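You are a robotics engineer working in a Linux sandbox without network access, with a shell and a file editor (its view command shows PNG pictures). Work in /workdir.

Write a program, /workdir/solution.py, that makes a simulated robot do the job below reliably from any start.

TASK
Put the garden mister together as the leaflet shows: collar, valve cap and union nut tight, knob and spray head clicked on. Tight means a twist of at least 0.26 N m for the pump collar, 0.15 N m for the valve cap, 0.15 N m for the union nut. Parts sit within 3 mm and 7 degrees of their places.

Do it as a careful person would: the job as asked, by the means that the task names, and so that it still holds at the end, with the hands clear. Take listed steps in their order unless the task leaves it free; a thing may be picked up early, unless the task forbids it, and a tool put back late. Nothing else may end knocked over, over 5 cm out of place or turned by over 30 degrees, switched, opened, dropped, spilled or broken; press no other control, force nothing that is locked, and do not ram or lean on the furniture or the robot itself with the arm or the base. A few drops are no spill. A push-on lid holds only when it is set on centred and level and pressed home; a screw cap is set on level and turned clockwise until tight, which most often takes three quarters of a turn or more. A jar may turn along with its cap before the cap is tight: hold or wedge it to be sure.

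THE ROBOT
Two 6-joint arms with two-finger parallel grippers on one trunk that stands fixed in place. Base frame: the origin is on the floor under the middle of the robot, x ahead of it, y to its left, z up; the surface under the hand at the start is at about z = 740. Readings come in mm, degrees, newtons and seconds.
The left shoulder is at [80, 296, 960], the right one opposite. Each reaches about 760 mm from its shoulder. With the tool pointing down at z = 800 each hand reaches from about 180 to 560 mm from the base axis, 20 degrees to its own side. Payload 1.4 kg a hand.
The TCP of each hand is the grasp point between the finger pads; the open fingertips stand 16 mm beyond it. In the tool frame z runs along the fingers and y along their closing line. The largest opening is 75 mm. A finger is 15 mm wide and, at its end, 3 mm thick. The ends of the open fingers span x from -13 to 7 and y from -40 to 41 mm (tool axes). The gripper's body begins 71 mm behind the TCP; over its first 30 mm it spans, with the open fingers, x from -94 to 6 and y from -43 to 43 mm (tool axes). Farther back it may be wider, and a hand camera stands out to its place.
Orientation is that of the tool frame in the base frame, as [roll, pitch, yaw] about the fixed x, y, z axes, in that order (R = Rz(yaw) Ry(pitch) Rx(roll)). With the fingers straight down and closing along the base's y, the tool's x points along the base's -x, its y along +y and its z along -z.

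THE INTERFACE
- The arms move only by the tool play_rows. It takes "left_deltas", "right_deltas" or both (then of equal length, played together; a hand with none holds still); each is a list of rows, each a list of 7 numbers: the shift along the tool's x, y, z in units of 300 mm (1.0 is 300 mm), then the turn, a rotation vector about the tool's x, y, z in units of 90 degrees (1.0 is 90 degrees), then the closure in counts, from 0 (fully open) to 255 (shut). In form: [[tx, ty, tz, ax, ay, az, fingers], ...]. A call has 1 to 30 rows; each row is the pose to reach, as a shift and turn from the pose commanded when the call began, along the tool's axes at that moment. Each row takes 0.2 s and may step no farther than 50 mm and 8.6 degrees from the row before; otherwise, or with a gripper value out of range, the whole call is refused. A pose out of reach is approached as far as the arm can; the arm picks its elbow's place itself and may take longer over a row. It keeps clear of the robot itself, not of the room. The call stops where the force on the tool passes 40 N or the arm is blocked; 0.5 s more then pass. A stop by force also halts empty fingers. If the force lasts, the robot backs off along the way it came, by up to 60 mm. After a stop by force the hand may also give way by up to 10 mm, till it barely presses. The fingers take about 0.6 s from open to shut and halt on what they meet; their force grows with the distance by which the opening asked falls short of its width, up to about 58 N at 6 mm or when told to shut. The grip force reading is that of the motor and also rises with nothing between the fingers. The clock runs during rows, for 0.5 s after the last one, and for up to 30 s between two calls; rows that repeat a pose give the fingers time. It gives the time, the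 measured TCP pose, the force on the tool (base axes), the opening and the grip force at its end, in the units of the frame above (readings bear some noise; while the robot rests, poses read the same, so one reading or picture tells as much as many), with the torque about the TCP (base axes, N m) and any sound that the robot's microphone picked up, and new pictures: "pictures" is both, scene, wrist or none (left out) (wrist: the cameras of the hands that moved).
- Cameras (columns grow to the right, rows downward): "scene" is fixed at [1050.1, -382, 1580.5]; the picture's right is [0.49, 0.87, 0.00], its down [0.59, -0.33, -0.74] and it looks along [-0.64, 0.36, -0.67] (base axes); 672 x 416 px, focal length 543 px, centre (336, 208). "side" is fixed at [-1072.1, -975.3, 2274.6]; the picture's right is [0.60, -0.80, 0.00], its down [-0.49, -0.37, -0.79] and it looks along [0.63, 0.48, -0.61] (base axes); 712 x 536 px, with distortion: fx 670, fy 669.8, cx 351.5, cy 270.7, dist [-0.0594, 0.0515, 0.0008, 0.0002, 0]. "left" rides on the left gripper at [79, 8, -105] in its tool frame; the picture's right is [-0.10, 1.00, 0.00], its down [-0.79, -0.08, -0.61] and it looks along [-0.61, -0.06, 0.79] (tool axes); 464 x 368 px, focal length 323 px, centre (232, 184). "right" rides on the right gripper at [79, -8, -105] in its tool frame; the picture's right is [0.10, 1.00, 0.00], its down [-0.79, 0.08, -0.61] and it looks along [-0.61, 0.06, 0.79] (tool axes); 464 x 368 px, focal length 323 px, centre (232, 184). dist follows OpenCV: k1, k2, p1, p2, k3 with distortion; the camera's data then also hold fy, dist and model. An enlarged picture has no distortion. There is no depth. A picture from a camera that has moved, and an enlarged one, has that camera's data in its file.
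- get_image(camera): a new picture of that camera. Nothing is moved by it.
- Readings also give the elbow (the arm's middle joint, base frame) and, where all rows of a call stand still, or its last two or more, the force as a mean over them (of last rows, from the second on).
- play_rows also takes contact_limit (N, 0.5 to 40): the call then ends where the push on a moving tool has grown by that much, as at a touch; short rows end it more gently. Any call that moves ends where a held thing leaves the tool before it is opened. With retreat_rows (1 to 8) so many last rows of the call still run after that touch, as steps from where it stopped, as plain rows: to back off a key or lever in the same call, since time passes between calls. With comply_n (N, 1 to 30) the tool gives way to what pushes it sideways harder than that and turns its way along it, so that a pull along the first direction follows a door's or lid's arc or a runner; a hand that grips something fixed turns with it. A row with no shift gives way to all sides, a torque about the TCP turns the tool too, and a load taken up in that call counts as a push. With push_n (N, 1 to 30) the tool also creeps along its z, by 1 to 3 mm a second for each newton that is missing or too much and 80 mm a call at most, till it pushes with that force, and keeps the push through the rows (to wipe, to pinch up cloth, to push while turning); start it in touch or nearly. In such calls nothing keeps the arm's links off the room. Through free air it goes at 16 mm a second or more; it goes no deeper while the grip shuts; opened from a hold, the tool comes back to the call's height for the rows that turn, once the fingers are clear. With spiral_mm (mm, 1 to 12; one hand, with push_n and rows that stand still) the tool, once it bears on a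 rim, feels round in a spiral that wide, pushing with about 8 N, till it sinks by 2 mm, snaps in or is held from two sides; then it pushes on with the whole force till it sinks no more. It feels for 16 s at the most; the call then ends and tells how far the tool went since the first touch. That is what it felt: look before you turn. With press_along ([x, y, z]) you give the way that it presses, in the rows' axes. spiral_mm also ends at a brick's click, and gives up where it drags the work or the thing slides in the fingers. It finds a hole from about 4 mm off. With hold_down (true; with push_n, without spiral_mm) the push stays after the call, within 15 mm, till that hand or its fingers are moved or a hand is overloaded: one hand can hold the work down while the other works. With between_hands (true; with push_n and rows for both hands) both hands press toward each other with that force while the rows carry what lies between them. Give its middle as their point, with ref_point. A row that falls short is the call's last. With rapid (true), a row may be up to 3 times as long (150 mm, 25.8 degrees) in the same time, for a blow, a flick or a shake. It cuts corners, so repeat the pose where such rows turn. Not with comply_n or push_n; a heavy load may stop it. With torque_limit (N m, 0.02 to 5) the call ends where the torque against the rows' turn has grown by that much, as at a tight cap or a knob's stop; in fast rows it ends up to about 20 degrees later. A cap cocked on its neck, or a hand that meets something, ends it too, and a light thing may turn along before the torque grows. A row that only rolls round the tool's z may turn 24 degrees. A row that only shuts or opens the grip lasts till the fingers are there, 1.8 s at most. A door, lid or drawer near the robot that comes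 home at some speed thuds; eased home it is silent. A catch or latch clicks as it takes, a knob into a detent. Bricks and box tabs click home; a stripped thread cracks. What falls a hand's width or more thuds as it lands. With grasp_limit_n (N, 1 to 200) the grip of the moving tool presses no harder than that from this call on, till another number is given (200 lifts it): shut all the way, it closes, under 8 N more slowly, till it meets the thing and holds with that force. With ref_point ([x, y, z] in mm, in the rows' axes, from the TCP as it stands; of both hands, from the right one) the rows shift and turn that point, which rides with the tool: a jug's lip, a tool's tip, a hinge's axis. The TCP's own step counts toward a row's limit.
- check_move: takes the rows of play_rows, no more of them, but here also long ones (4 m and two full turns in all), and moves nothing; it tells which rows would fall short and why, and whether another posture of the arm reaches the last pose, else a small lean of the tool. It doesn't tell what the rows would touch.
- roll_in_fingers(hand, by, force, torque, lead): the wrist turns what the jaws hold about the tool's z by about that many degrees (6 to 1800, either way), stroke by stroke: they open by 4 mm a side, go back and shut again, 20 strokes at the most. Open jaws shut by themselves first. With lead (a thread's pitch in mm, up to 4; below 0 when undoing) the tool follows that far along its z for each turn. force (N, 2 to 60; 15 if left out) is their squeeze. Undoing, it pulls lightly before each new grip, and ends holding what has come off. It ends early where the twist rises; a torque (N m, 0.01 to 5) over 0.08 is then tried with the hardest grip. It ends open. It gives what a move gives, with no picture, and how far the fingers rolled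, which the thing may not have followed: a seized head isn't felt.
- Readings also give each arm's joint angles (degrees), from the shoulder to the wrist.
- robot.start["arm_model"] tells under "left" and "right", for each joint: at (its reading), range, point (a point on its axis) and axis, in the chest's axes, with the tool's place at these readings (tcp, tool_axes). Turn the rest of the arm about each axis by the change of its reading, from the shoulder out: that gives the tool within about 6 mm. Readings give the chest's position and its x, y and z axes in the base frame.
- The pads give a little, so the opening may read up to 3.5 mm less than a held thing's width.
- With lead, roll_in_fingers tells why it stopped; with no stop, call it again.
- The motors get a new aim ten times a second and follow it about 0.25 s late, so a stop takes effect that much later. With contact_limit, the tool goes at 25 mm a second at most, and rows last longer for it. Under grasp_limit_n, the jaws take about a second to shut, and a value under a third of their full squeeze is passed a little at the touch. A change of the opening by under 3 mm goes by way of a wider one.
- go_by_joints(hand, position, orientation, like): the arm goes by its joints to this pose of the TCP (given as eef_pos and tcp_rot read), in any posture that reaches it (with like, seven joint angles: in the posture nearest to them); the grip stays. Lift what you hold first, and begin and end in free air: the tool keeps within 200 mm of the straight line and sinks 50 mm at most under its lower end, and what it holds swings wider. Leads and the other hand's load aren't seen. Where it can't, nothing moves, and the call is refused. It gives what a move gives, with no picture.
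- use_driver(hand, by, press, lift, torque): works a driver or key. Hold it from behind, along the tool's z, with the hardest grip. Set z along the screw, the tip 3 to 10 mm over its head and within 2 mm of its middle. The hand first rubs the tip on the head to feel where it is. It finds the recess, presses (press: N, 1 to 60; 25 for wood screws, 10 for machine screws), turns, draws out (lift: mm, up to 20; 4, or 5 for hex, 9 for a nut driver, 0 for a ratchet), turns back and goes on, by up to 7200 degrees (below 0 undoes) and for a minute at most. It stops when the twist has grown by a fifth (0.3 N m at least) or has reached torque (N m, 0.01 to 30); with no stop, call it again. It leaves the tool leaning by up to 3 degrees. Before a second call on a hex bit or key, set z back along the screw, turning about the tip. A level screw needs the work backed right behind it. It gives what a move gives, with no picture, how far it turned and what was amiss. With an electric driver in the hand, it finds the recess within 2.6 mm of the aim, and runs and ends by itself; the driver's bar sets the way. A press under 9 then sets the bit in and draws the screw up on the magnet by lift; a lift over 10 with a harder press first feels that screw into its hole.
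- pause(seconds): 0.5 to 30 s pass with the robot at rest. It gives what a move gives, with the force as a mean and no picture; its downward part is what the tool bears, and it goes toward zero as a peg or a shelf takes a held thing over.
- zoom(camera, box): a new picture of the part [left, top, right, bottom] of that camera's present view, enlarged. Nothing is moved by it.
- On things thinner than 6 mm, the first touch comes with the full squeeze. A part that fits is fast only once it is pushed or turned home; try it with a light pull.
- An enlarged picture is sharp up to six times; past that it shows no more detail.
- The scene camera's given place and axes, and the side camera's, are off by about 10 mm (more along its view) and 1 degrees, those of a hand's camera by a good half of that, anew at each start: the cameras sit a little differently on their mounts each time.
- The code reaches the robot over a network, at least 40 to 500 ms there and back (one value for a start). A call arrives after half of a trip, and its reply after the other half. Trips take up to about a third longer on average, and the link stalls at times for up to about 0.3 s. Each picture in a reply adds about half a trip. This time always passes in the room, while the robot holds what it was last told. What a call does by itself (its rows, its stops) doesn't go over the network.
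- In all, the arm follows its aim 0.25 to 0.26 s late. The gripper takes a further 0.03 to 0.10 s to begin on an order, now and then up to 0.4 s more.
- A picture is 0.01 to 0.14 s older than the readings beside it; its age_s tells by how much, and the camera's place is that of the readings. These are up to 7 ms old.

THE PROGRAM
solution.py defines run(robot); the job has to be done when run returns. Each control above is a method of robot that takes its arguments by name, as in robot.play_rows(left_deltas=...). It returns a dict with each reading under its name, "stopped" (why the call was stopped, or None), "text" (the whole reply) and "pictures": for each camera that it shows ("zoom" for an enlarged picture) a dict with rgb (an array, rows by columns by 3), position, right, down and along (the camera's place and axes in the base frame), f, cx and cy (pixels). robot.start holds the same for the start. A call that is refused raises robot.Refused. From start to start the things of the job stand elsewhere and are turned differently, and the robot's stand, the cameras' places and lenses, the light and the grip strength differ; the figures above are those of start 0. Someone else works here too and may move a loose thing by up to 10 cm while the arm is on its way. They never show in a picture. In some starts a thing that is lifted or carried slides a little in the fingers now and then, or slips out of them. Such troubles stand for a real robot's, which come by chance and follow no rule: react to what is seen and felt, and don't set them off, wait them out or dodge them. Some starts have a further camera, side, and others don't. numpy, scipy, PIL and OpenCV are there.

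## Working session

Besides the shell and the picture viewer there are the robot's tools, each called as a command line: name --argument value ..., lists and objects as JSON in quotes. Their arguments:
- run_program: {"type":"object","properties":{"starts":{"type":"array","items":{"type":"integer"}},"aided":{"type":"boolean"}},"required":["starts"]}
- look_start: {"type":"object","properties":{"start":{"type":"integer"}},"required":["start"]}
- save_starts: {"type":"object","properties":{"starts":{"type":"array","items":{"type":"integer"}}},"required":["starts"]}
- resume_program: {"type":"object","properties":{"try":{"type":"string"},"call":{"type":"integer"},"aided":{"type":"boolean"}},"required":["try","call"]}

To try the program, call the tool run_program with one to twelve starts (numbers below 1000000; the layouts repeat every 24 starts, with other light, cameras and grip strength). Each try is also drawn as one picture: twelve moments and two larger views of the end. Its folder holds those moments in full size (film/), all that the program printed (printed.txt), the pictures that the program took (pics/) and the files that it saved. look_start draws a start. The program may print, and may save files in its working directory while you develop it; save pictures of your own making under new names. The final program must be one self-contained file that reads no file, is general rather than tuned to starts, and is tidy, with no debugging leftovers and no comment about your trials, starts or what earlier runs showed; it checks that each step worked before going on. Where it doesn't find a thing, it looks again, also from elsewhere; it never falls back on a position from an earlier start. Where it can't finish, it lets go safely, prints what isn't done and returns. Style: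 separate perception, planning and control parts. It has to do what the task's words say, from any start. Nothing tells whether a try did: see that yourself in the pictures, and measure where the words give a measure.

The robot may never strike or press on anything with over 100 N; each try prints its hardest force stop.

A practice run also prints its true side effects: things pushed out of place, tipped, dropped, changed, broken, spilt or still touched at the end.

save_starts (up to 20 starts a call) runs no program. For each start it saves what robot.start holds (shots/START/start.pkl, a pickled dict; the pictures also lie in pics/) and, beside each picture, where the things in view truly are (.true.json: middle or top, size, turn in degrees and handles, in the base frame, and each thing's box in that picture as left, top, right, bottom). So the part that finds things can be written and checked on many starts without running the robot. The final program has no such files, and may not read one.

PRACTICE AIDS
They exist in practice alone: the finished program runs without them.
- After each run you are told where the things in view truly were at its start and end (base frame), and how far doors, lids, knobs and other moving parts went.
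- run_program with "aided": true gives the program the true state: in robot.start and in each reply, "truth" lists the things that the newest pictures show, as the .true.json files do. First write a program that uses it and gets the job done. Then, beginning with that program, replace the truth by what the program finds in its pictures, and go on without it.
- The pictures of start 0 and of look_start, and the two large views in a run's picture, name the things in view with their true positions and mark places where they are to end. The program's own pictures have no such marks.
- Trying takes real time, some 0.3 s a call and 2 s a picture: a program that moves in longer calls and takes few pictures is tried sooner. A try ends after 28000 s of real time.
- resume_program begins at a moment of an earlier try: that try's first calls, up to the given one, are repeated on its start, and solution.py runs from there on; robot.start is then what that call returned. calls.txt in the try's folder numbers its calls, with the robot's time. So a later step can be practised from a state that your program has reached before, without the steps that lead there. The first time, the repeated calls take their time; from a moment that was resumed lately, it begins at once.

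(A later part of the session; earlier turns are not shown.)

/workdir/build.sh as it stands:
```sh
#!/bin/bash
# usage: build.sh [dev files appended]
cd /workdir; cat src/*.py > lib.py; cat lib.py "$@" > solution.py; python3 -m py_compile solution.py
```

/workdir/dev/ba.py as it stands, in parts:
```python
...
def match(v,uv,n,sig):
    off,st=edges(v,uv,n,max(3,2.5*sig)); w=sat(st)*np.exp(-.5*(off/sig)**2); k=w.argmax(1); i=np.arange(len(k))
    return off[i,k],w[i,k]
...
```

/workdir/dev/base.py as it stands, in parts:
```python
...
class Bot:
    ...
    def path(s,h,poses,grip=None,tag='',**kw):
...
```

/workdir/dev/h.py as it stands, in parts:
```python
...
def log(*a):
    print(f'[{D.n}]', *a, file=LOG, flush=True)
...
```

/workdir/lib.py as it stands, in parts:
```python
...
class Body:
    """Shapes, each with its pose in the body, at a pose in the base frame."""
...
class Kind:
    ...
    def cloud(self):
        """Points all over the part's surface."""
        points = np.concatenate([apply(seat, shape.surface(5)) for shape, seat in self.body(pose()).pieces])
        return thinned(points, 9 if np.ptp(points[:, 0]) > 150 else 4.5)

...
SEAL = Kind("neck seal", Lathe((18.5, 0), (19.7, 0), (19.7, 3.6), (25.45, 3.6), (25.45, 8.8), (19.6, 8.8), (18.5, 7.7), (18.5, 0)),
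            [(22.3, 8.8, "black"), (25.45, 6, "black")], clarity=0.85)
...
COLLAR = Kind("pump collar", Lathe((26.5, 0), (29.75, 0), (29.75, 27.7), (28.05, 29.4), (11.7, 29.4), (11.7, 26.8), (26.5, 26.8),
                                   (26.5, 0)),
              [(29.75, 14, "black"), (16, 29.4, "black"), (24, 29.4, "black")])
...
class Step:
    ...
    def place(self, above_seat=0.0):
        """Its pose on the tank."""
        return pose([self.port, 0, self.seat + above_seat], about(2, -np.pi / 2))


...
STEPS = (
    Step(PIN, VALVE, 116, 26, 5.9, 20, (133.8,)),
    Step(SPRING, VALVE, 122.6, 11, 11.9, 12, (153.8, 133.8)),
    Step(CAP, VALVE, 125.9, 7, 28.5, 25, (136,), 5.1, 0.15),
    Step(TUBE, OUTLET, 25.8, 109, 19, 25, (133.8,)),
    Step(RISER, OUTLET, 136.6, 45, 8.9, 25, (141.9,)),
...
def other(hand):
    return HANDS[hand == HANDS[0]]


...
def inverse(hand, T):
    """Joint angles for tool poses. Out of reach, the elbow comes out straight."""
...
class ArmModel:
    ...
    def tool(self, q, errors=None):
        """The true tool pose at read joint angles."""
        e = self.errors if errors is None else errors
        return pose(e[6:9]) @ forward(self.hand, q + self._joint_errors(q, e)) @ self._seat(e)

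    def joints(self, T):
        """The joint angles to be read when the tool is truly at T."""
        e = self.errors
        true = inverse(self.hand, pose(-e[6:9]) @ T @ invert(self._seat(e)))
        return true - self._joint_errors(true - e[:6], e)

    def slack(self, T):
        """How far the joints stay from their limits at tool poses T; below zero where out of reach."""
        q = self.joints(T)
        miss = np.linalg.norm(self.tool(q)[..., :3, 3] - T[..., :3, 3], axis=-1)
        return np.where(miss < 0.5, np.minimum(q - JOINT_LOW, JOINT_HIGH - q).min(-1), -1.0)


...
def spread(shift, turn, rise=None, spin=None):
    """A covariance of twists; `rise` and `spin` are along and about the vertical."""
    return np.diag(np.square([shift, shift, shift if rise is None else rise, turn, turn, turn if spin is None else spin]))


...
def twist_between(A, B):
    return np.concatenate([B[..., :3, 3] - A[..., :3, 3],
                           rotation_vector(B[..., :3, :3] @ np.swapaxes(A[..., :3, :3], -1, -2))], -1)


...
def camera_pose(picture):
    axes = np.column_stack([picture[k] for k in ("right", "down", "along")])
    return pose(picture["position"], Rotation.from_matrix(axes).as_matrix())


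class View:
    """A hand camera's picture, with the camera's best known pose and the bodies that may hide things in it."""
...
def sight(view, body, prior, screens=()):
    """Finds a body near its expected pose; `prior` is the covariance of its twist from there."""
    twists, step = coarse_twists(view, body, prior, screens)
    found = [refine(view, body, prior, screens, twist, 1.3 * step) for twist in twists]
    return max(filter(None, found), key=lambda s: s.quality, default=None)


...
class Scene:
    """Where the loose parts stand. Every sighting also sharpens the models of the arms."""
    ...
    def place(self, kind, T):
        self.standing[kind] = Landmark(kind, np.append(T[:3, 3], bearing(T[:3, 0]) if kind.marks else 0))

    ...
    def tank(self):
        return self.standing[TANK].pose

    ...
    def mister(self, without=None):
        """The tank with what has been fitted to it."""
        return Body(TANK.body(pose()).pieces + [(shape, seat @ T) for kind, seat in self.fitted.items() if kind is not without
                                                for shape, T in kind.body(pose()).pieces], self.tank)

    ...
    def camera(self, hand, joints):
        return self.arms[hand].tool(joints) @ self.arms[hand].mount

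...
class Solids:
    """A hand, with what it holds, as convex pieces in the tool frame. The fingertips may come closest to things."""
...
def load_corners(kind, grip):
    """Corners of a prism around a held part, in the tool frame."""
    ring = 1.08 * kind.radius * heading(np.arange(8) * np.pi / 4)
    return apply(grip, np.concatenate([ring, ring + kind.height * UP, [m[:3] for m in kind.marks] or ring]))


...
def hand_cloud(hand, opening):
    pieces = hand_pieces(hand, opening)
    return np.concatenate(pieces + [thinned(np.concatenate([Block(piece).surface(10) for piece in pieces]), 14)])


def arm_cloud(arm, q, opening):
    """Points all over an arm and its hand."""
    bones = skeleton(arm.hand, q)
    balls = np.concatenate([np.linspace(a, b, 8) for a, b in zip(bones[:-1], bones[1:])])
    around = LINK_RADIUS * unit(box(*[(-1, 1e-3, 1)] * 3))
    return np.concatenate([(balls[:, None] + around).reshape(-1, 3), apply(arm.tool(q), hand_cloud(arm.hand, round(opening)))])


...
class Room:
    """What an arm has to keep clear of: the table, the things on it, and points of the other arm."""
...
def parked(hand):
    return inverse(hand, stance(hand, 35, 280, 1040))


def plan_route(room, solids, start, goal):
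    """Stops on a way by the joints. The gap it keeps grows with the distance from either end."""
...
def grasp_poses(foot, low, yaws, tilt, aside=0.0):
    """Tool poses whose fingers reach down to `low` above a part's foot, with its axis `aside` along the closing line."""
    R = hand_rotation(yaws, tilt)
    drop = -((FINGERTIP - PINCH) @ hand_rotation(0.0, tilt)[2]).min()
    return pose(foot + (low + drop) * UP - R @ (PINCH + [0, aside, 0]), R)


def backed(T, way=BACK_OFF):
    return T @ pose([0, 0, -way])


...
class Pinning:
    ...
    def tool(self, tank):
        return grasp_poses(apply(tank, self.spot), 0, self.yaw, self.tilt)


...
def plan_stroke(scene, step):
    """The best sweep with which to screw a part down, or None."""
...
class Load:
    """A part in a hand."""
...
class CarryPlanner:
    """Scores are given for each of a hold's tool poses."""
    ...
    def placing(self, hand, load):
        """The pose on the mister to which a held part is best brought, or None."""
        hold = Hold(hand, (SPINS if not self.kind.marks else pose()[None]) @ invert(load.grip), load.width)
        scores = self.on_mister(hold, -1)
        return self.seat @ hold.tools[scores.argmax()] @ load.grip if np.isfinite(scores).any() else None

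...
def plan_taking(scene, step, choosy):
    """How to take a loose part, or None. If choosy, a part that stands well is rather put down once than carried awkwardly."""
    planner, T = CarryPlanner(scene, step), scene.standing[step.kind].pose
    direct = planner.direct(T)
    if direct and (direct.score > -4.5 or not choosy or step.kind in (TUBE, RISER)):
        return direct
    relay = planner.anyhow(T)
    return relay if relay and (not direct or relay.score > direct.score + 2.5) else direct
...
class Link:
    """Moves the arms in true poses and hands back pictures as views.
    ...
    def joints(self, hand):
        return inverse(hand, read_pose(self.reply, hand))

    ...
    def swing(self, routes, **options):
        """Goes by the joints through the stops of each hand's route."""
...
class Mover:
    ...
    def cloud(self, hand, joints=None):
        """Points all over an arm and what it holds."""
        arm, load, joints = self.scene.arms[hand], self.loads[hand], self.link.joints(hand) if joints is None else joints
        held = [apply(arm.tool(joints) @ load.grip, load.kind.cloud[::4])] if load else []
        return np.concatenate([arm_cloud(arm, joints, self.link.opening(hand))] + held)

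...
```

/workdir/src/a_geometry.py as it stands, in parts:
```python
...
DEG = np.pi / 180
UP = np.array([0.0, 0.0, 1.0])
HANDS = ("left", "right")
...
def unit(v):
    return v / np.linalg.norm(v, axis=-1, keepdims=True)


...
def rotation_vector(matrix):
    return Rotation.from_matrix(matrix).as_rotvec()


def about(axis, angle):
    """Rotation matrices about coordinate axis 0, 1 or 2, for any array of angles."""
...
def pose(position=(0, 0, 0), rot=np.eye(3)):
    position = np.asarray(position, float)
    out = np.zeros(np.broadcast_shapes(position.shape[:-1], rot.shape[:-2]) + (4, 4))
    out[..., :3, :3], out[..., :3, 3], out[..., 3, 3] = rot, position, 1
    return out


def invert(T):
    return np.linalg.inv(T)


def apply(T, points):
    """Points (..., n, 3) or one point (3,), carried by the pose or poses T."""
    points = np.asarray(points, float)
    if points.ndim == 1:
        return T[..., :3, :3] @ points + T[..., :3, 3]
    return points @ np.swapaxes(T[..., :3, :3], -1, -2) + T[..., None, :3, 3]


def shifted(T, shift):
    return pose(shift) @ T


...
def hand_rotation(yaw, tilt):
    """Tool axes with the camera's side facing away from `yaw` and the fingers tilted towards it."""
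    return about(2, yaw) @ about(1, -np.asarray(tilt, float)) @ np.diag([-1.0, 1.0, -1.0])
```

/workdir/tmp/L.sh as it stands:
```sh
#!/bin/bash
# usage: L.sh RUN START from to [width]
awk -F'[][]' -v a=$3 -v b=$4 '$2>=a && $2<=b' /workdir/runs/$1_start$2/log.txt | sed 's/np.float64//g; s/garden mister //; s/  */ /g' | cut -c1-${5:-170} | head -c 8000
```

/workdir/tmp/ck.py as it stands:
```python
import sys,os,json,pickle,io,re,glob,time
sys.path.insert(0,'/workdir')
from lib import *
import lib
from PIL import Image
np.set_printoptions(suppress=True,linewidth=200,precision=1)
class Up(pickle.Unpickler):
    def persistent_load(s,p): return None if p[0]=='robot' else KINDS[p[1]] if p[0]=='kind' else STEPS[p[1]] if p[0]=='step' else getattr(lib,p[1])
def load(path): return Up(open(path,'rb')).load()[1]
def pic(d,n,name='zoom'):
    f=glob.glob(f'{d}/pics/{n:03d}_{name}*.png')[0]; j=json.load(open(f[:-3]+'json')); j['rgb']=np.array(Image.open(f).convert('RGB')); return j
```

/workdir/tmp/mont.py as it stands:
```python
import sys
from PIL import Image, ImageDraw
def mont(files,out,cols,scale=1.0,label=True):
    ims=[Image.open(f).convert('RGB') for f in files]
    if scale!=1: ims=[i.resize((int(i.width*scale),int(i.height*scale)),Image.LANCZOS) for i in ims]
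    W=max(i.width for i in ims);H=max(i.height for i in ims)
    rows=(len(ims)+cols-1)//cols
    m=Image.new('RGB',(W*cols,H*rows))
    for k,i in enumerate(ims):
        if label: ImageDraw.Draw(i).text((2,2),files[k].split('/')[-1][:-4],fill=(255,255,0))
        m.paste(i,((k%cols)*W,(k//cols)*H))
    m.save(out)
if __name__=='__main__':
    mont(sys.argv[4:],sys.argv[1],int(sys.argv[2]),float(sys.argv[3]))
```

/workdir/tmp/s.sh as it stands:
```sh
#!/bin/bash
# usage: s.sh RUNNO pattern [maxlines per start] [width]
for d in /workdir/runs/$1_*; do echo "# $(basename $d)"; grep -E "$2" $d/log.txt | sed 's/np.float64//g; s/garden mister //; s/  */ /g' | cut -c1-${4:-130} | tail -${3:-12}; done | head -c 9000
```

View /workdir/tmp/v.png

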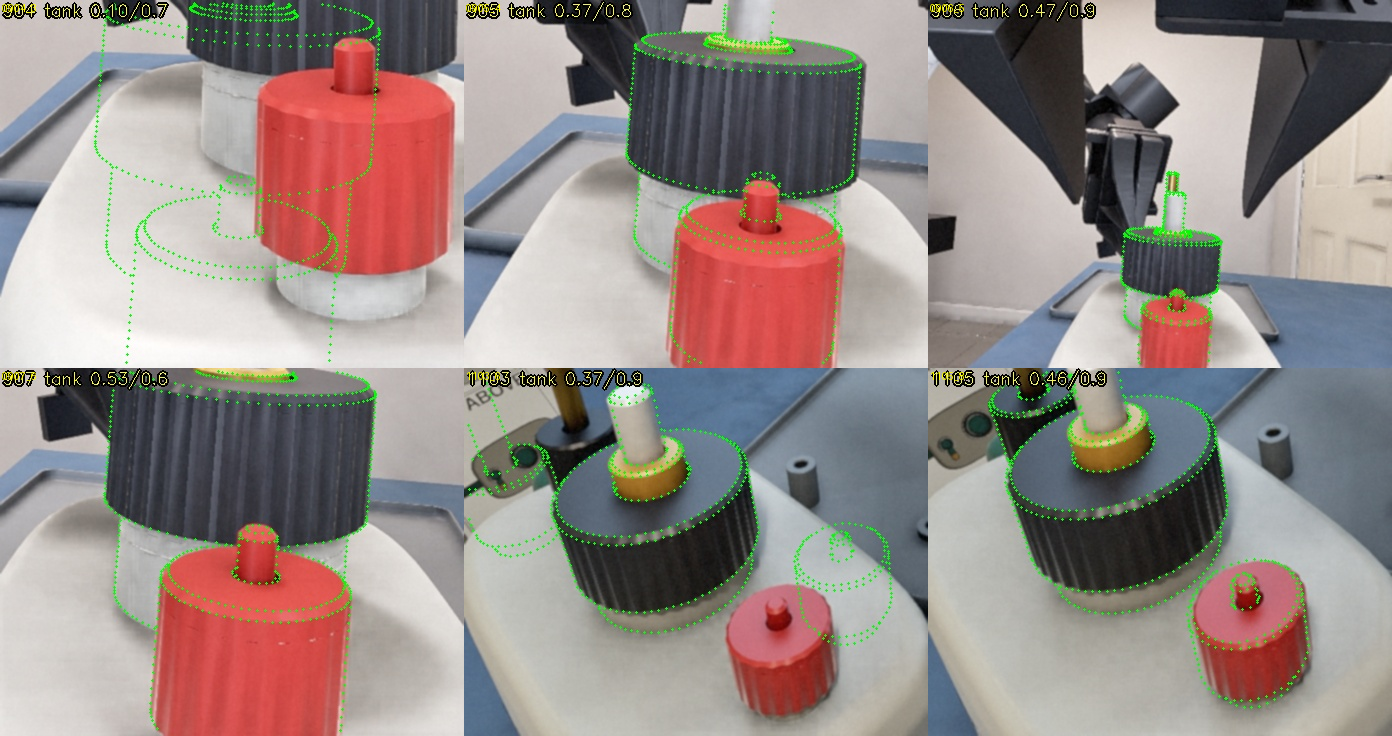

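```bash
cd /workdir && cat > tmp/t30.py <<'EOF'
from ck import *
d='/workdir/runs/033_start6'
job=load(d+'/ck_bush.pkl'); sc=job.scene; st=STEPS[10]
del sc.standing[COLLAR]; sc.fitted[COLLAR]=st.place(st.rest)
s=plan_stroke(sc,st); print(s.hand,s.tilt/DEG,s.first_yaw/DEG,s.last_yaw/DEG,s.pinning,s.score)
for n in (904,907,914,916,920,925,934,940,950):
    for f in glob.glob(f'{d}/pics/{n:03d}_*.json'):
        j=json.load(open(f))
        if 'position' not in j: continue
        cam=camera_pose(j)
        for h in HANDS:
            T=cam@invert(job.link.given_mount[h]); q=inverse(h,T)
            print(n,os.path.basename(f),h,q/DEG, sc.arms[h].tool(q)[:3,3], np.arccos(-T[2,2])/DEG) if h=='right' else 0
print(sc.arms['right'].errors*np.r_[[1/DEG]*6,[1]*6,[1/DEG]*6])
EOF
cd tmp && python3 t30.py; cd ..; sed -n 900,935p runs/033_start6/calls.txt | tr '\n' ';'; tmp/L.sh 033 6 913 960 | grep -v twist | head -30
```

```text
right 55.0 90.0 29.999999999999996 Pinning(hand='left', spot=array([-73., -28., 118.]), yaw=np.float64(-1.1344640137963142), tilt=np.float64(1.0471975511965976)) -2.9104424320302678
907 907_zoom.json right [11.9 19.6 80.3 43.4 33.8 39.5] [ 501.8 -137.4 1018.4] 48.16274738372048
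914 914_zoom.json right [ 43.1  65.3  13.8  75.  -37.8 -62.6] [522.5  30.8 950.6] 44.69510141878843
916 916_zoom.json right [ 62.9  85.2  13.8  37.5  -9.5 -21.6] [377.3 279.2 789.3] 44.31782187589982
950 950_zoom.json right [  50.6   78.5   13.8  124.1  -50.  -144.7] [420.  -42.1 879.2] 58.84586545146999
[-0.4  0.4 -0.7  3.5  2.2  1.8  8.6 -0.4 -1.8  0.5  0.4 -0.9  0.1 -0.2 -0.1  0.2 -0.2  0.3]
900 1353.7 s play_rows;901 1355.3 s play_rows;902 1356.5 s play_rows;903 1362.4 s play_rows;904 1362.5 s zoom;905 1363.7 s zoom;906 1364.7 s zoom;907 1365.4 s zoom;908 1368.0 s play_rows;909 1369.0 s play_rows;910 1370.3 s play_rows;911 1371.6 s play_rows;912 1373.9 s play_rows;913 1375.4 s play_rows;914 1376.8 s play_rows;915 1378.6 s play_rows;916 1380.1 s play_rows;917 1381.6 s play_rows;918 1383.6 s play_rows;919 1389.5 s play_rows;920 1393.2 s play_rows;921 1393.3 s zoom;922 1393.6 s zoom;923 1398.8 s play_rows;924 1404.2 s play_rows;925 1404.4 s zoom;926 1405.2 s zoom;927 1406.0 s zoom;928 1408.3 s play_rows;929 1408.4 s zoom;930 1409.3 s zoom;931 1417.2 s play_rows;932 1422.8 s play_rows;933 1423.0 s zoom;934 1425.6 s play_rows;935 1426.6 s play_rows;[916] MOVED tank [565.0, 57.0, 811.0] -> [570.0, 58.0, 811.0] tilt 0
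[916] MOVED dip tube [566.0, 99.0, 824.0] -> [572.0, 100.0, 824.0] tilt 0
[916] MOVED riser pipe [566.0, 99.0, 914.0] -> [573.0, 99.0, 914.0] tilt 0
[916] MOVED union nut [565.0, 99.0, 878.0] -> [572.0, 99.0, 878.0] tilt 0
[920] inspect left tank [582.1 29.5 740. ] None REJECT
[921] inspect left tank [582.1 29.5 740. ] none REJECT
[922] inspect left tank [582.1 29.5 740. ] none REJECT
[925] inspect right tank [582.1 29.5 740. ] 0.29/0.6 REJECT
[926] inspect right tank [582.1 29.5 740. ] 0.45/0.6 [-13.7 9.6 0.7]
[927] inspect right tank [568.4 39. 740.7] 0.50/0.6 [-0.9 -0.5 0.6]
[927] inspect left tank [568.1 37.5 740. ] None REJECT
[927] inspect left tank [568.1 37.5 740. ] None REJECT
[927] inspect left tank [568.1 37.5 740. ] None REJECT
[927] SEAT pump collar None None true 7.7 0 
[929] inspect right tank [568.1 37.5 740. ] 0.51/0.6 [0.6 1.8 1. ]
[930] SEAT pump collar 0.52/0.5 [ 1.8 -1.8 9.5] true 7.7 0 
[933] inspect left tank [569.1 38.8 740. ] 0.67/0.6 [-3.2 -3.1 0.9]
[941] press left 15.0 True [ 1.5 -0.2 15.8] [538.9 122.5 868.8]
[943] inspect right tank [566.3 36.8 740. ] 0.47/0.6 [1.1 0.5 1.6]
[946] grip right 57.3 {'grasp_limit_n': 45.0} 41.2 [-3.9 -2.6 0.3]
[947] turned 59 to go 856 [-0.0] idle 0.05 pin [-0.2 0.6 15.4]
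[951] inspect right tank [567.1 35.8 740. ] 0.54/0.7 [ 1.9 -0.7 1.3]
[956] grip right 58.2 {'grasp_limit_n': 45.0} 40.7 [-3. -1. -0.7]
[957] turned 59 to go 797 [-0.03] idle 0.05 pin [-0.5 -0.2 15.7]
```

```bash
cd /workdir && ls runs/033_start6/pics | grep png | sed 's/.png//' | sort -n | tr '\n' ' ' | tail -c 900; echo; grep -c . runs/033_start6/calls.txt; cat runs/033_start6/pics/907_zoom.json
```

```text
oom 832_zoom 837_zoom 842_zoom 847_zoom 852_zoom 853_zoom 858_zoom 863_zoom 866_zoom 875_zoom 876_zoom 878_zoom 880_zoom 888_zoom 892_zoom 893_zoom 894_zoom 899_zoom 900_zoom 907_zoom 908_zoom 913_zoom 914_zoom 916_zoom 918_zoom 926_zoom 929_zoom 930_zoom 931_zoom 937_zoom 938_zoom 946_zoom 947_zoom 950_zoom 959_zoom 960_zoom 961_zoom 962_zoom 977_zoom 978_zoom 981_zoom 982_zoom 983_zoom 985_zoom 986_zoom 989_zoom 1000_zoom 1008_zoom 1018_zoom 1026_zoom 1036_zoom 1046_zoom 1055_zoom 1065_zoom 1075_zoom 1085_zoom 1094_zoom 1105_zoom 1114_zoom 1124_zoom 1135_zoom 1150_zoom 1168_zoom 1169_zoom 1172_zoom 1174_zoom 1181_zoom 1184_zoom 1185_zoom 1186_zoom 1187_zoom 1188_zoom 1189_zoom 1190_zoom 1191_zoom 1192_zoom 1193_zoom 1194_zoom 1199_zoom 1200_zoom 1202_zoom 1203_zoom 1207_zoom 1208_zoom 1216_scene 1218_zoom 1220_zoom 1225_zoom 1229_zoom 1230_zoom 1231_zoom 1236_zoom 1237_zoom 1249_scene 
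1191
{"position": [449.5, -254.6, 1034.2], "right": [-0.9058, 0.4105, -0.1054], "down": [-0.0648, 0.1115, 0.9916], "along": [0.4188, 0.905, -0.0743], "f": 1747.5, "cx": 200.3, "cy": 750.6, "age_s": 0.116}
```

```bash
cd /workdir && sed -i 's/for n in (904,907,914,916,920,925,934,940,950)/for n in (959,962,1000,1008)/' tmp/t30.py && cat >> tmp/t30.py <<'EOF'
tools=grasp_poses(apply(sc.tank,st.place()[:3,3]),st.low,s.first_yaw,s.tilt)
print(tools[:3,3],sc.arms['right'].joints(np.array([backed(tools),tools]))/DEG)
EOF
cd tmp && python3 t30.py; ls ../runs/033_start6/film
```

```text
right 55.0 90.0 29.999999999999996 Pinning(hand='left', spot=array([-73., -28., 118.]), yaw=np.float64(-1.1344640137963142), tilt=np.float64(1.0471975511965976)) -2.9104424320302678
959 959_zoom.json right [16.6 64.2 22.5 67.6 48.7 60.5] [576.5 -44.5 945.1] 53.54318681771026
962 962_zoom.json right [16.6 64.4 22.2 67.8 48.7 60.5] [576.3 -44.5 945.3] 53.53414040574578
1000 1000_zoom.json right [18.7 49.5 51.3 46.3 45.9 50.6] [562.8 -32.  945.9] 54.25223137472082
1008 1008_zoom.json right [24.7 56.7 47.7 38.2 42.2 43.6] [565.6  26.1 904.5] 53.927048202522606
[-0.4  0.4 -0.7  3.5  2.2  1.8  8.6 -0.4 -1.8  0.5  0.4 -0.9  0.1 -0.2 -0.1  0.2 -0.2  0.3]
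[569.2  15.  897.4] [[16.9 59.  34.5 61.3 49.4 61. ]
 [22.7 62.7 37.6 48.2 46.9 52.7]]
00_0s.png
01_87s.png
02_140s.png
03_221s.png
04_304s.png
05_472s.png
06_659s.png
07_952s.png
08_1113s.png
09_1368s.png
10_1597s.png
11_1827s.png
```

```bash
cd /workdir && python3 - <<'EOF'
import re,glob,numpy as np
for f in sorted(glob.glob('runs/03[1-3]_*/log.txt')):
    out=[]
    for l in open(f):
        m=re.match(r'\[(\d+)\] inspect (\w+) ([a-z ]+) \[(.*?)\] (\S+) \[(.*?)\]',l)
        if m and int(m[1])>70:
            d=np.array(m[6].split(),float)
            if np.linalg.norm(d)>6.5: out.append(f'{m[1]} {m[2][0]} {m[3].split()[-1]} {d}')
    print(f[5:16],' | '.join(out)[:700])
EOF
tmp/L.sh 033 10 989 1004; python3 - <<'EOF'
import pickle
s=pickle.load(open('/workdir/shots/0/start.pkl','rb'))
print([ (j['range']) for j in s['arm_model']['right']['joints']] if 'joints' in s['arm_model']['right'] else s['arm_model']['right'])
EOF
```

```text
031_start2/ 
031_start3/ 120 l cap [-5.  11.3  6.9] | 124 l cap [-3.7  7.3  4.6] | 155 r tank [ 2.4 -5.5  2.6] | 636 l tank [-2.1  6.1 -0.9]
031_start5/ 118 l tank [-1.6  6.   3.5] | 156 r tank [ 3.4 -6.1  2.4] | 167 l tank [-2.2  6.8  1.5] | 365 r tank [ 1.6 -5.7  4.6] | 465 l tank [0.3 8.1 1.6] | 476 r tank [ 1.1 -5.9  3.6] | 581 r tank [-3.1  4.8  5. ]
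031_start7/ 
032_start0/ 638 l tank [-9.3 -0.3  1.1] | 678 l tank [ 7.  -4.4  1.4]
032_start1/ 518 r plunger [8.2 6.4 0.8] | 807 r tank [ 8.5  2.3 -0.6]
032_start10 
032_start6/ 235 r tank [3.9 6.1 2.6] | 264 r nut [ 8.8  6.3 -5.2]
033_start1/ 180 l tank [1.6 7.3 2.1] | 314 r tank [-3.7  5.3  1.6] | 464 l tank [-6.8  3.3  2.4] | 786 r plunger [ 6.4  6.  -0.3] | 1125 l tank [-1.6  9.3 -0.3]
033_start10 97 r tank [-0.5  5.4  4.4] | 107 r spring [1.8 6.4 0.7] | 199 l tank [-3.4  4.6  3.6] | 608 l tank [0.7 8.9 2.7] | 743 r tank [-2.8 -7.1  4.9] | 776 l tank [0.6 8.  3.3] | 915 l tank [11.6  7.7  2.6]
033_start6/ 906 r tank [10.2  4.3  4.7] | 926 r tank [-13.7   9.6   0.7]
033_start7/ 182 r tank [-7.   0.9  2.4] | 295 r tank [-2.9  5.1  2.9] | 1149 r tank [ 9.1 21.1  3.1]
[989] truth ('spray head', ([507.0, -6.0, 951.0], [936.0, 967.0], 136.0, 1)) ('tank', ([469.0, 14.0, 811.0], [740.0, 882.0], 136.0, 0))
[989] DONE spray head 171s clock 1648.0 tank ([469.0, 14.0, 811.0], 136.0) 
[989] checkpoint head
[989] ===== pump knob ('left', 60, -49, -8.2, False)
[991] inspect left pump knob [785. 338.2 740. ] 0.72/0.5 [ 4.5 -1.8 0.1]
[993] inspect left pump knob [789.5 336.5 740.1] 0.75/0.8 [ 0.5 -0.8 -0.2]
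[998] MOVED pump knob [786.0, 340.0, 755.0] -> [795.0, 337.0, 758.0] tilt 35
[998] grip left 13.2 {'grasp_limit_n': 40} 36.4 [-0.9 0. 0.7]
[1001] TROUBLE the fingers did not close on the pump knob ([799.0, 338.0, 756.0], [731.0, 781.0], 66.0, 62)
[1001] ===== pump knob ('left', 60, -49, -8.2, False)
[1002] inspect left pump knob [785. 338.2 740. ] -0.01/0.4 REJECT
[1003] inspect left pump knob [785. 338.2 740. ] 0.04/0.1 REJECT
[1004] TROUBLE the pump knob is not where it was ([799.0, 338.0, 756.0], [731.0, 781.0], 66.0, 62)
{'at': [-23.37, 5.6, 0.0, 91.74, 82.5, 90.45, -22.94], 'range': [[-148.0, 173.0], [-88.0, 118.0], [0.0, 0.0], [2.0, 175.0], [-88.0, 88.0], [2.0, 178.0], [-118.0, 118.0]], 'point': [[60.0, -300.0, -40.9], [78.4, -307.9, 0.0], [78.4, -307.9, 0.0], [102.0, -318.1, 262.7], [332.1, -417.6, 290.9], [368.6, -433.3, 217.0], [332.3, -418.0, 181.6]], 'axis': [[0.0, 0.0, 1.0], [0.3967, 0.918, 0.0], [0.0, 0.0, 0.0], [0.3967, 0.918, 0.0], [0.3967, 0.918, 0.0], [-0.918, 0.3967, -0.0027], [-0.0006, -0.0083, -1.0]], 'slides': [False, False, False, False, False, False, False], 'tcp': [288.2, -418.7, 50.7], 'tool_axes': [[-1.0, 0.0075, 0.0006], [0.0075, 0.9999, -0.0083], [-0.0006, -0.0083, -1.0]]}
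```

```bash
cd /workdir && cat > tmp/t31.py <<'EOF'
from ck import *
d='/workdir/runs/033_start6'
job=load(d+'/ck_bush.pkl'); sc=job.scene; st=STEPS[10]
del sc.standing[COLLAR]; sc.fitted[COLLAR]=st.place(st.rest)
for n,p in ((960,[581.8,32.1,744.7]),(961,[581.8,32.1,744.7]),(962,[581.8,32.1,744.7]),(1000,[567.4,37.3,741.6])):
    j=pic(d,n); q=inverse('right',camera_pose(j)@invert(job.link.given_mount['right']))
    v=View(j,'right',q,sc.camera('right',q))
    T=pose(p,sc.tank[:3,:3]); b=Body(sc.mister().pieces,T).about(apply(T,140*UP))
    s=sight(v,b,spread(3,2*DEG))
    print(n,q/DEG,s.quality,s.pose[:3,3],twist_between(b.pose,s.pose)[3:]/DEG, np.sqrt(np.diag(invert(s.information)))*[1,1,1,57,57,57])
EOF
cd tmp && python3 t31.py; cd ..; rm -f tmp/v.png; python3 tmp/mont.py tmp/v.png 2 1.0 runs/033_start6/film/09_1368s.png runs/033_start6/pics/961_zoom.png
```

```text
960 [16.7 64.3 22.3 67.7 48.7 60.5] 0.5095283077610295 [582.1  29.5 885.3] [ 0.6 -0.1  0.2] [0.1 0.4 0.1 0.1 0.2 0.1]
961 [16.6 64.3 22.2 67.7 48.7 60.5] 0.5800913757251747 [581.9  30.6 885.2] [0.7 0.3 0.1] [0.2 1.  0.2 0.3 0.4 0.2]
962 [16.6 64.4 22.2 67.8 48.7 60.5] 0.5327780351290681 [582.1  29.6 885.5] [0.7 0.2 0.1] [0.1 0.3 0.1 0.1 0.2 0.1]
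1000 [18.7 49.5 51.3 46.3 45.9 50.6] 0.4246432443721238 [567.   36.2 881.6] [ 0.8  0.1 -8.1] [0.1 0.3 0.1 0.1 0.2 0.1]
```

View /workdir/tmp/v.png

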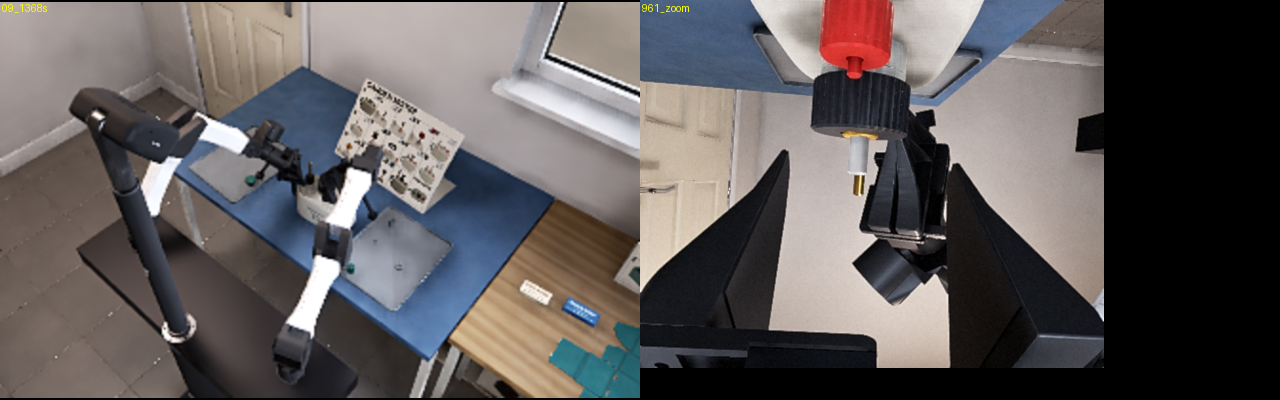

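```bash
cd /workdir && tmp/L.sh 033 1 587 640 | grep -v REJECT | head -20; cat > tmp/t32.py <<'EOF'
from ck import *
d='/workdir/runs/033_start1'
job=load(d+'/ck_nut.pkl'); sc=job.scene; st=STEPS[6]
t=plan_taking(sc,st,True); T=sc.standing[SEAL].pose; h=t.hand; arm=sc.arms[h]
ld=Load(SEAL,invert(t.tool),t.width,True); del sc.standing[SEAL]
g=CarryPlanner(sc,st).placing(h,ld); goal=arm.joints(shifted(g,28*UP)@t.tool); start=arm.joints(shifted(T,30*UP)@t.tool)
print(h,start/DEG,goal/DEG)
room=Room(sc,(),arm_cloud(sc.arms[other(h)],parked(other(h)),3))
r=plan_route(room,Solids(h,7,load_corners(SEAL,ld.grip)),start,goal)
st_=[start]+r
for a,b in zip(st_[:-1],st_[1:]): print(np.round((arm.tool(np.linspace(a,b,5))@ld.grip)[:,:3,3]).tolist())
print([T[:2,3] for T in sc.trays])
EOF
cd tmp && python3 t32.py
```

```text
[587] SEAT union nut 0.77/0.9 [-0.1 -0. -0.1] true 0.1 0 
[587] DONE union nut 537s clock 1145.2 tank ([576.0, -4.0, 811.0], -86.0) 
[587] checkpoint nut
[587] ===== neck seal ('right', 35, 0, -2.0, True)
[590] inspect right neck seal [359.6 170.7 740.2] 0.61/1.0 [ 1.2 -1.3 4.1]
[592] inspect right neck seal [360.8 169.3 744.3] 0.58/1.0 [-2.2 0.7 0.4]
[595] grip right 7.4 {'grasp_limit_n': 12} 9.3 [-0.1 -0.1 -0.1]
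[597] load neck seal 0.26/0.8 0.58/0.8 [-1.3 0.7 -1.2] [ 2.2 2.5 -5.4] w 7.4 true ([373.0, 171.0, 773.0], [764.0, 781.0], -170.0, 7)
[598] !! stopped in row 12 (right hand): the held thing left the tool; the commanded pose is now the measured one ['heard: thud, thud']
[598] TROUBLE the right arm was stopped on its way ([184.0, 248.0, 31.0], [-1.0, 62.0], 56.0, 87)
[604] inspect left tank [565.5 -28.6 740. ] 0.70/0.6 [-1.4 -3.7 2. ]
right [59.8 51.8 77.7 12.9  0.7  0.5] [27.5 48.4 51.4 45.5 15.3 22.4]
[[360.0, 171.0, 770.0], [353.0, 159.0, 803.0], [344.0, 144.0, 835.0], [334.0, 126.0, 868.0], [323.0, 106.0, 899.0]]
[[323.0, 106.0, 899.0], [381.0, 77.0, 911.0], [436.0, 40.0, 922.0], [486.0, -6.0, 934.0], [529.0, -59.0, 945.0]]
[[529.0, -59.0, 945.0], [539.0, -51.0, 936.0], [548.0, -43.0, 926.0], [557.0, -36.0, 916.0], [565.0, -29.0, 906.0]]
[array([523., 339.]), array([ 523., -291.])]
```

```bash
cd /workdir && tmp/s.sh 033 "sink.*short ([3-9]|[0-9][0-9])\.|WATCH.* [0-9]\.[0-9]" 40 110; tmp/L.sh 033 6 345 439 150 | grep -v inspect | cut -c1-140
```

```text
# 033_start1
[348] WATCH dip tube ['left', 'right'] 2.08
[364] feel sink 25 short 3.7 doubt 0.32 F [-0.9 0.3 1. ] M [-0.02, 0.02, 0.01] w 16.7 g 22.6
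[827] WATCH pump plunger ['left', 'right'] 0.99
[971] WATCH pump plunger ['left', 'right'] 1.03
[1111] WATCH pump plunger ['left', 'right'] 1.01
[1249] WATCH pump plunger ['left', 'right'] 1.03
[1400] WATCH pump plunger ['left', 'right'] 1.0
[1438] WATCH pump plunger ['left', 'right'] 0.93
[1484] WATCH pump plunger ['left', 'right'] 0.94
# 033_start10
[150] feel sink 122 short 4.5 doubt 0.20 F [-0.5 -0.4 0.5] M [0.02, -0.01, -0.02] w 11.8 g 10.9
[334] WATCH dip tube ['left', 'right'] 2.11
[351] feel sink 25 short 3.2 doubt 0.32 F [1.3 1. 1.6] M [0.01, 0.03, 0.02] w 17.6 g 24.6
[647] feel sink 54 short 4.2 doubt 0.25 F [ 0.2 -0.6 4.8] M [0.01, 0.01, -0.01] w 49.6 g 24.7
# 033_start6
[145] feel sink 129 short 4.4 doubt 0.19 F [-1.1 -0.5 0.8] M [0.01, -0.02, -0.05] w 10.9 g 23.6
[166] feel sink 122 short 4.8 doubt 0.26 F [-0.4 0.4 5.7] M [0.02, 0.07, 0.02] w 10.9 g 23.9
[410] WATCH dip tube ['left', 'right'] 2.26
[421] feel sink 129 short 11.1 doubt 0.31 F [-0.6 -1.7 -0.7] M [0.02, 0.01, 0.01] w 18.0 g 24.8
[429] WATCH dip tube ['left', 'right'] 1.28
[690] feel sink 137 short 4.0 doubt 0.26 F [ 0.8 -0.2 4.1] M [0.18, 0.06, 0.06] w 6.1 g 42.4
[750] feel sink 54 short 5.5 doubt 0.84 F [-1.1 0.1 2.3] M [0.02, 0.04, 0.03] w 49.9 g 25.6
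[798] WATCH pump plunger ['left', 'right'] 1.07
# 033_start7
[128] feel sink 122 short 6.5 doubt 0.20 F [-0.5 0. 3.1] M [0.01, 0.0, 0.02] w 11.7 g 11.6
[336] WATCH dip tube ['left', 'right'] 1.88
[347] feel sink 25 short 5.6 doubt 0.37 F [-0.8 0.5 0.3] M [0.02, 0.0, 0.02] w 17.9 g 20.9
[747] feel sink 137 short 5.3 doubt 0.22 F [ 1.1 -1.2 5.4] M [0.09, 0.02, 0.01] w 7.0 g 27.4
[803] feel sink 54 short 3.2 doubt 0.28 F [-0.9 0.5 1.9] M [-0.04, 0.07, -0.06] w 49.9 g 26.8
[831] WATCH pump plunger ['right', 'left'] 0.93
[345] load dip tube 0.72/0.6 0.65/0.6 [-0.1 -0.1 0.3] [ 0.1 -0.1 -0.1] w 18.1 true ([571.0, 88.0, 955.0], [896.0, 1014.0], -50.0, 1)
[346] align None left 0.60/0.9 0.73/0.9 [-0.3 -0.6 -1. -0.1 -0.1 0. ] [-0.8 2.2 -0.7 0.2 0.1 -0.1] [ 0.5 -0.9 -1. -0.4 -0.3 0. ]
[347] align None right none 0.64/0.6 [-1.4 -2. -1.3 -0.3 0.1 -0. ] [-1. 2.6 -0.5 0.3 -0.1 -0. ] [ 2.2 0.9 -0.1 0.5 -1.4 0. ]
[352] align 878.8 left 0.67/0.5 0.74/0.2 [-1.3 -2.6 -1.8 -0.2 0.1 -0. ] [-0.8 1.9 -0.8 0.3 -0.2 -0. ] [ 2.1 0.9 -0.2 0.5 -1.4 -0. ]
[357] align 878.8 left 0.67/0.5 0.67/0.2 [-0.4 -3.1 -1.6 -0.3 0.1 -0.1] [-0.9 2.1 -0.7 0.3 -0.1 -0.1] [ 1.8 0.8 -0.2 0.5 -1.2 0. ]
[361] align 878.8 left 0.65/0.5 0.71/0.1 [-1. -2.9 -2. -0.3 0.1 -0. ] [-0.9 2.1 -0.7 0.3 -0.1 -0.1] [ 2.1 0.9 -0.3 0.5 -1.3 -0. ]
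[366] !! None ['left hand out of reach, approached as far as the arm can: row 2 (row 2: the arm would meet the other arm; short by 15.0 mm a
[368] TROUBLE the left arm was stopped on its way ([570.0, 90.0, 936.0], [877.0, 994.0], -50.0, 0)
[373] load dip tube 0.64/0.6 0.65/0.6 [ 0.3 -0.4 -1.1] [ 0. -2.7 -0.1] w 18.0 true ([571.0, 91.0, 956.0], [898.0, 1015.0], -50.0, 1)
[376] WATCH dip tube ['left', 'right'] None
[377] load dip tube 0.70/0.6 0.70/0.6 [ 0.5 0.2 -0.9] [-0.1 -0.2 0.1] w 18.0 true ([567.0, 88.0, 952.0], [893.0, 1011.0], -75.0, 2)
[378] align None left 0.54/0.9 0.62/0.7 [-0.3 0.4 1.2 -0. 0. 0. ] [-0.7 1.6 -1.9 0.1 -0. -0.1] [-3.3 -1. 1.3 -0.5 1.6 -0. ]
[379] align None right none 0.69/0.6 [-1.4 -0.4 1.7 -0.1 0.3 -0. ] [-0.6 1.6 -2. 0.2 -0.2 -0.1] [-2.2 -0.5 0.6 -0.2 0.9 -0. ]
[384] align 878.8 left 0.57/0.6 0.23/0.2 [-1.4 -0.5 1.8 -0.1 0.3 -0. ] [-0.7 1.5 -1.9 0.2 -0.2 -0.1] [-2.2 -0.5 0.6 -0.2 0.9 -0. ]
[384] TROUBLE the dip tube and the tank do not show as expected ([568.0, 87.0, 934.0], [875.0, 993.0], -75.0, 3)
[389] load dip tube 0.69/0.6 0.68/0.6 [ 0.4 -0.1 -1. ] [ 0.2 0.5 -0.3] w 18.0 true ([568.0, 87.0, 954.0], [895.0, 1013.0], -75.0, 3)
[391] WATCH dip tube ['left', 'right'] None
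[392] load dip tube 0.77/0.6 0.76/0.6 [0.3 0.2 0.1] [ 0.1 2.1 -0.2] w 18.0 true ([564.0, 84.0, 948.0], [888.0, 1007.0], -60.0, 5)
[393] align None left 0.58/0.8 0.75/0.2 [-1.3 2.1 -1. -0. 0. -0. ] [-1.1 -0.6 -0.9 0.2 -0. -0.3] [-3.3 -0.4 -0.9 -0.2 1.7 -0. ]
[394] align None right none 0.75/0.6 [-2.7 2.3 -1.4 -0. 0.1 -0.1] [-1.1 -0.6 -0.9 0.2 -0. -0.3] [-2.2 -0.8 -0.2 -0.5 1.5 -0. ]
[398] align 878.8 left 0.65/0.5 0.70/0.1 [-1.4 -0.4 -2.1 -0. -0. -0.4] [-1.4 0.1 -0.3 0.3 -0.1 -0.1] [-2.3 -0.9 -0.4 -0.6 1.7 -0. ]
[403] align 878.8 left 0.68/0.5 0.65/0.1 [-0.1 -2.3 -1.7 -0. -0.2 -1.3] [-1.4 0.3 -0.3 0.3 0. -0.1] [-2.3 -0.9 -0.4 -0.7 2. 0.1]
[406] align 878.8 left 0.68/0.5 0.63/0.2 [-0.1 -1.5 -1.8 -0.1 -0.2 -0.9] [-1.4 0.1 -0.5 0.3 0. -0.2] [-2.8 -1.1 -0.4 -0.7 2.1 0.1]
[410] WATCH dip tube ['left', 'right'] 2.26
[411] align None left 0.51/0.4 0.56/0.8 [-0.4 -1.3 -1.8 -0. -0.2 -0.9] [-1.8 0.4 0.1 0.3 -0.2 -0.2] [-2.6 -1. -0.4 -0.7 1.9 0.1]
[412] align None right none 0.75/0.6 [-0.9 -1.6 -1.8 -0. -0.1 -0.9] [-1.7 0.4 0.1 0.3 -0.2 -0.2] [-2.1 -1. -0.3 -0.7 1.8 0.1]
[417] align 878.8 left 0.54/0.3 0.60/0.1 [-0.6 -2. -1.6 -0. -0.1 -0.9] [-1.7 0.2 -0.2 0.3 -0.3 -0.2] [-1.9 -1. -0.3 -0.7 1.8 0.1]
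[421] !! None ['right hand out of reach, approached as far as the arm can: row 2 (row 2: the arm would meet the other arm; short by 6.0 mm a
[421] feel sink 129 short 11.1 doubt 0.31 F [-0.6 -1.7 -0.7] M [0.02, 0.01, 0.01] w 18.0 g 24.8
[424] align 878.8 left 0.55/0.3 0.62/0.1 [-0.6 -2.1 -1.6 -0. -0.1 -1. ] [-1.5 0. -0.3 0.3 -0.4 -0.1] [-1.4 -1.1 -0. -0.7 1.5 0.1]
[429] WATCH dip tube ['left', 'right'] 1.28
[430] align None left 0.56/0.9 0.67/0.8 [-0.7 -2.1 -1.6 -0. -0.1 -0.9] [-1.5 1.1 -0.3 0.4 -0.3 -0.1] [-1.6 -1. -0. -0.7 1.6 0.1]
[431] align None right none 0.72/0.6 [-0.7 -2. -1.6 -0. -0.1 -0.9] [-1.5 1.1 -0.3 0.4 -0.3 -0.1] [-1.6 -1.1 -0.1 -0.7 1.5 0.1]
[433] align 878.8 left 0.61/0.6 0.76/0.1 [-0.8 -2. -1.5 -0.1 -0.1 -0.9] [-1.4 0.5 -0.8 0.4 -0.4 -0.1] [-1.6 -1.1 -0. -0.7 1.5 0.1]
[434] feel sink 129 short -1.4 doubt 0.28 F [1.7 1.9 0.5] M [-0.01, 0.04, 0.05] w 18.0 g 25.6
[435] feel sink 25 short 2.3 doubt 0.28 F [-0.3 0.1 1.3] M [-0.01, 0.05, -0.01] w 18.0 g 25.1
[439] SEAT dip tube 0.45/0.7 [-0.9 1. 0.4] true 0.2 0 
[439] DONE dip tube 161s clock 662.6 tank ([573.0, 48.0, 811.0], -86.0) 
[439] checkpoint tube
[439] ===== riser pipe ('right', 50, 0, -1.8, True)
```

```bash
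cd /workdir && cat > dev/x8.py <<'EOF'

import pickle
def run(robot):
    sc = Scene(); link = Link(robot, sc.arms); rng = np.random.default_rng(1); out = []
    for p, yaw, tilt in (([480, 20, 1010], 30, 20), ([520, 60, 1010], 50, 50), ([450, -20, 1000], -20, 35), ([500, 0, 1010], 85, 40)):
        link.swing({'left': [parked('left')]})
        link.swing({'right': [inverse('right', pose(p, hand_rotation(yaw * DEG, tilt * DEG)))]})
        qr = link.joints('right'); cloud = arm_cloud(sc.arms['right'], qr, 75); T0 = link.tool('left'); n = 0
        while n < 45:
            target = cloud[rng.integers(len(cloud))]
            if target[0] < 300: continue
            R = hand_rotation(rng.uniform(-120, 60) * DEG, rng.uniform(0, 60) * DEG)
            mine = hand_cloud('left', 75); a = mine[rng.integers(len(mine))]
            d = unit(rng.normal(size=3) * [1, .6, .6] + [0, 1, 0])
            Ts = pose(target - R @ a + np.linspace(250, 40, 30)[:, None] * d, R)
            if (sc.arms['left'].slack(Ts) < 0.03).any(): continue
            m = invert(T0) @ Ts
            rows = np.column_stack([m[:, :3, 3] / 300, rotation_vector(m[:, :3, :3]) / (90 * DEG), np.zeros(30)]).tolist()
            try: r = robot.check_move(left_deltas=rows)
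            except robot.Refused as e: print(str(e)[:80]); continue
            n += 1; out.append((qr, Ts, r['text']))
    pickle.dump(out, open('self.pkl', 'wb')); print(out[0][2][:600])
EOF
./build.sh dev/x8.py
```

```text
(no output)
```

run_program --starts '[0]' --aided true

```text
start 0: the program ran to its end; ended at 105 s after 188 calls; force stops 0; side effects: none; picture: runs/034_start0/film.png
truly, at the start (base frame, mm): garden mister tank middle [437.0, 165.0, 811.0], turned 14.0 degrees; neck seal middle [398.0, 380.0, 748.0], turned -152.0 degrees; pump barrel middle [611.0, 451.0, 794.0], turned -40.0 degrees; pump plunger middle [537.0, 342.0, 811.0], turned -30.0 degrees; guide bush middle [649.0, 89.0, 752.0], turned -76.0 degrees; valve pin middle [339.0, -218.0, 763.0], turned -21.0 degrees; valve spring middle [337.0, -287.0, 754.0], turned -162.0 degrees; dip tube middle [575.0, -157.0, 802.0], turned -88.0 degrees; riser pipe middle [519.0, -6.0, 777.0], turned -99.0 degrees; pump collar middle [368.0, 455.0, 759.0], turned -85.0 degrees; pump knob middle [404.0, 289.0, 759.0], turned -97.0 degrees; valve cap middle [364.0, 27.0, 751.0], turned -81.0 degrees; union nut middle [506.0, -314.0, 757.0], turned 148.0 degrees; spray head middle [460.0, -218.0, 759.0], turned 119.0 degrees; parts tray middle [477.0, 408.0, 746.0], turned -85.0 degrees; parts tray middle [478.0, -231.0, 757.0], turned -88.0 degrees
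truly, at the end (base frame, mm): garden mister tank middle [437.0, 165.0, 811.0], turned 14.0 degrees; neck seal middle [398.0, 380.0, 748.0], turned -152.0 degrees; pump barrel middle [611.0, 451.0, 794.0], turned -40.0 degrees; pump plunger middle [537.0, 342.0, 811.0], turned -30.0 degrees; guide bush middle [649.0, 89.0, 752.0], turned -76.0 degrees; valve pin middle [339.0, -218.0, 763.0], turned -21.0 degrees; valve spring middle [337.0, -287.0, 754.0], turned -162.0 degrees; dip tube middle [575.0, -157.0, 802.0], turned -88.0 degrees; riser pipe middle [519.0, -6.0, 777.0], turned -99.0 degrees; pump collar middle [368.0, 455.0, 759.0], turned -85.0 degrees; pump knob middle [404.0, 289.0, 759.0], turned -97.0 degrees; valve cap middle [364.0, 27.0, 751.0], turned -81.0 degrees; union nut middle [506.0, -314.0, 757.0], turned 148.0 degrees; spray head middle [460.0, -218.0, 759.0], turned 119.0 degrees; parts tray middle [477.0, 408.0, 746.0], turned -85.0 degrees; parts tray middle [478.0, -231.0, 757.0], turned -88.0 degrees
left hand would fall short: row 10, 11, 12, 13, 14, 15, 16, 17, 18, 19, 20, 21, 22, 23, 24, 25, 26, 27, 28, 29, 30 (row 10: the arm would meet the other arm; short by 9.0 mm and 0.0 degrees; no clear posture reaches the last pose from here; it does with the tool turned by [6.0, -20.0, 21.0] degrees about the base axes)
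```

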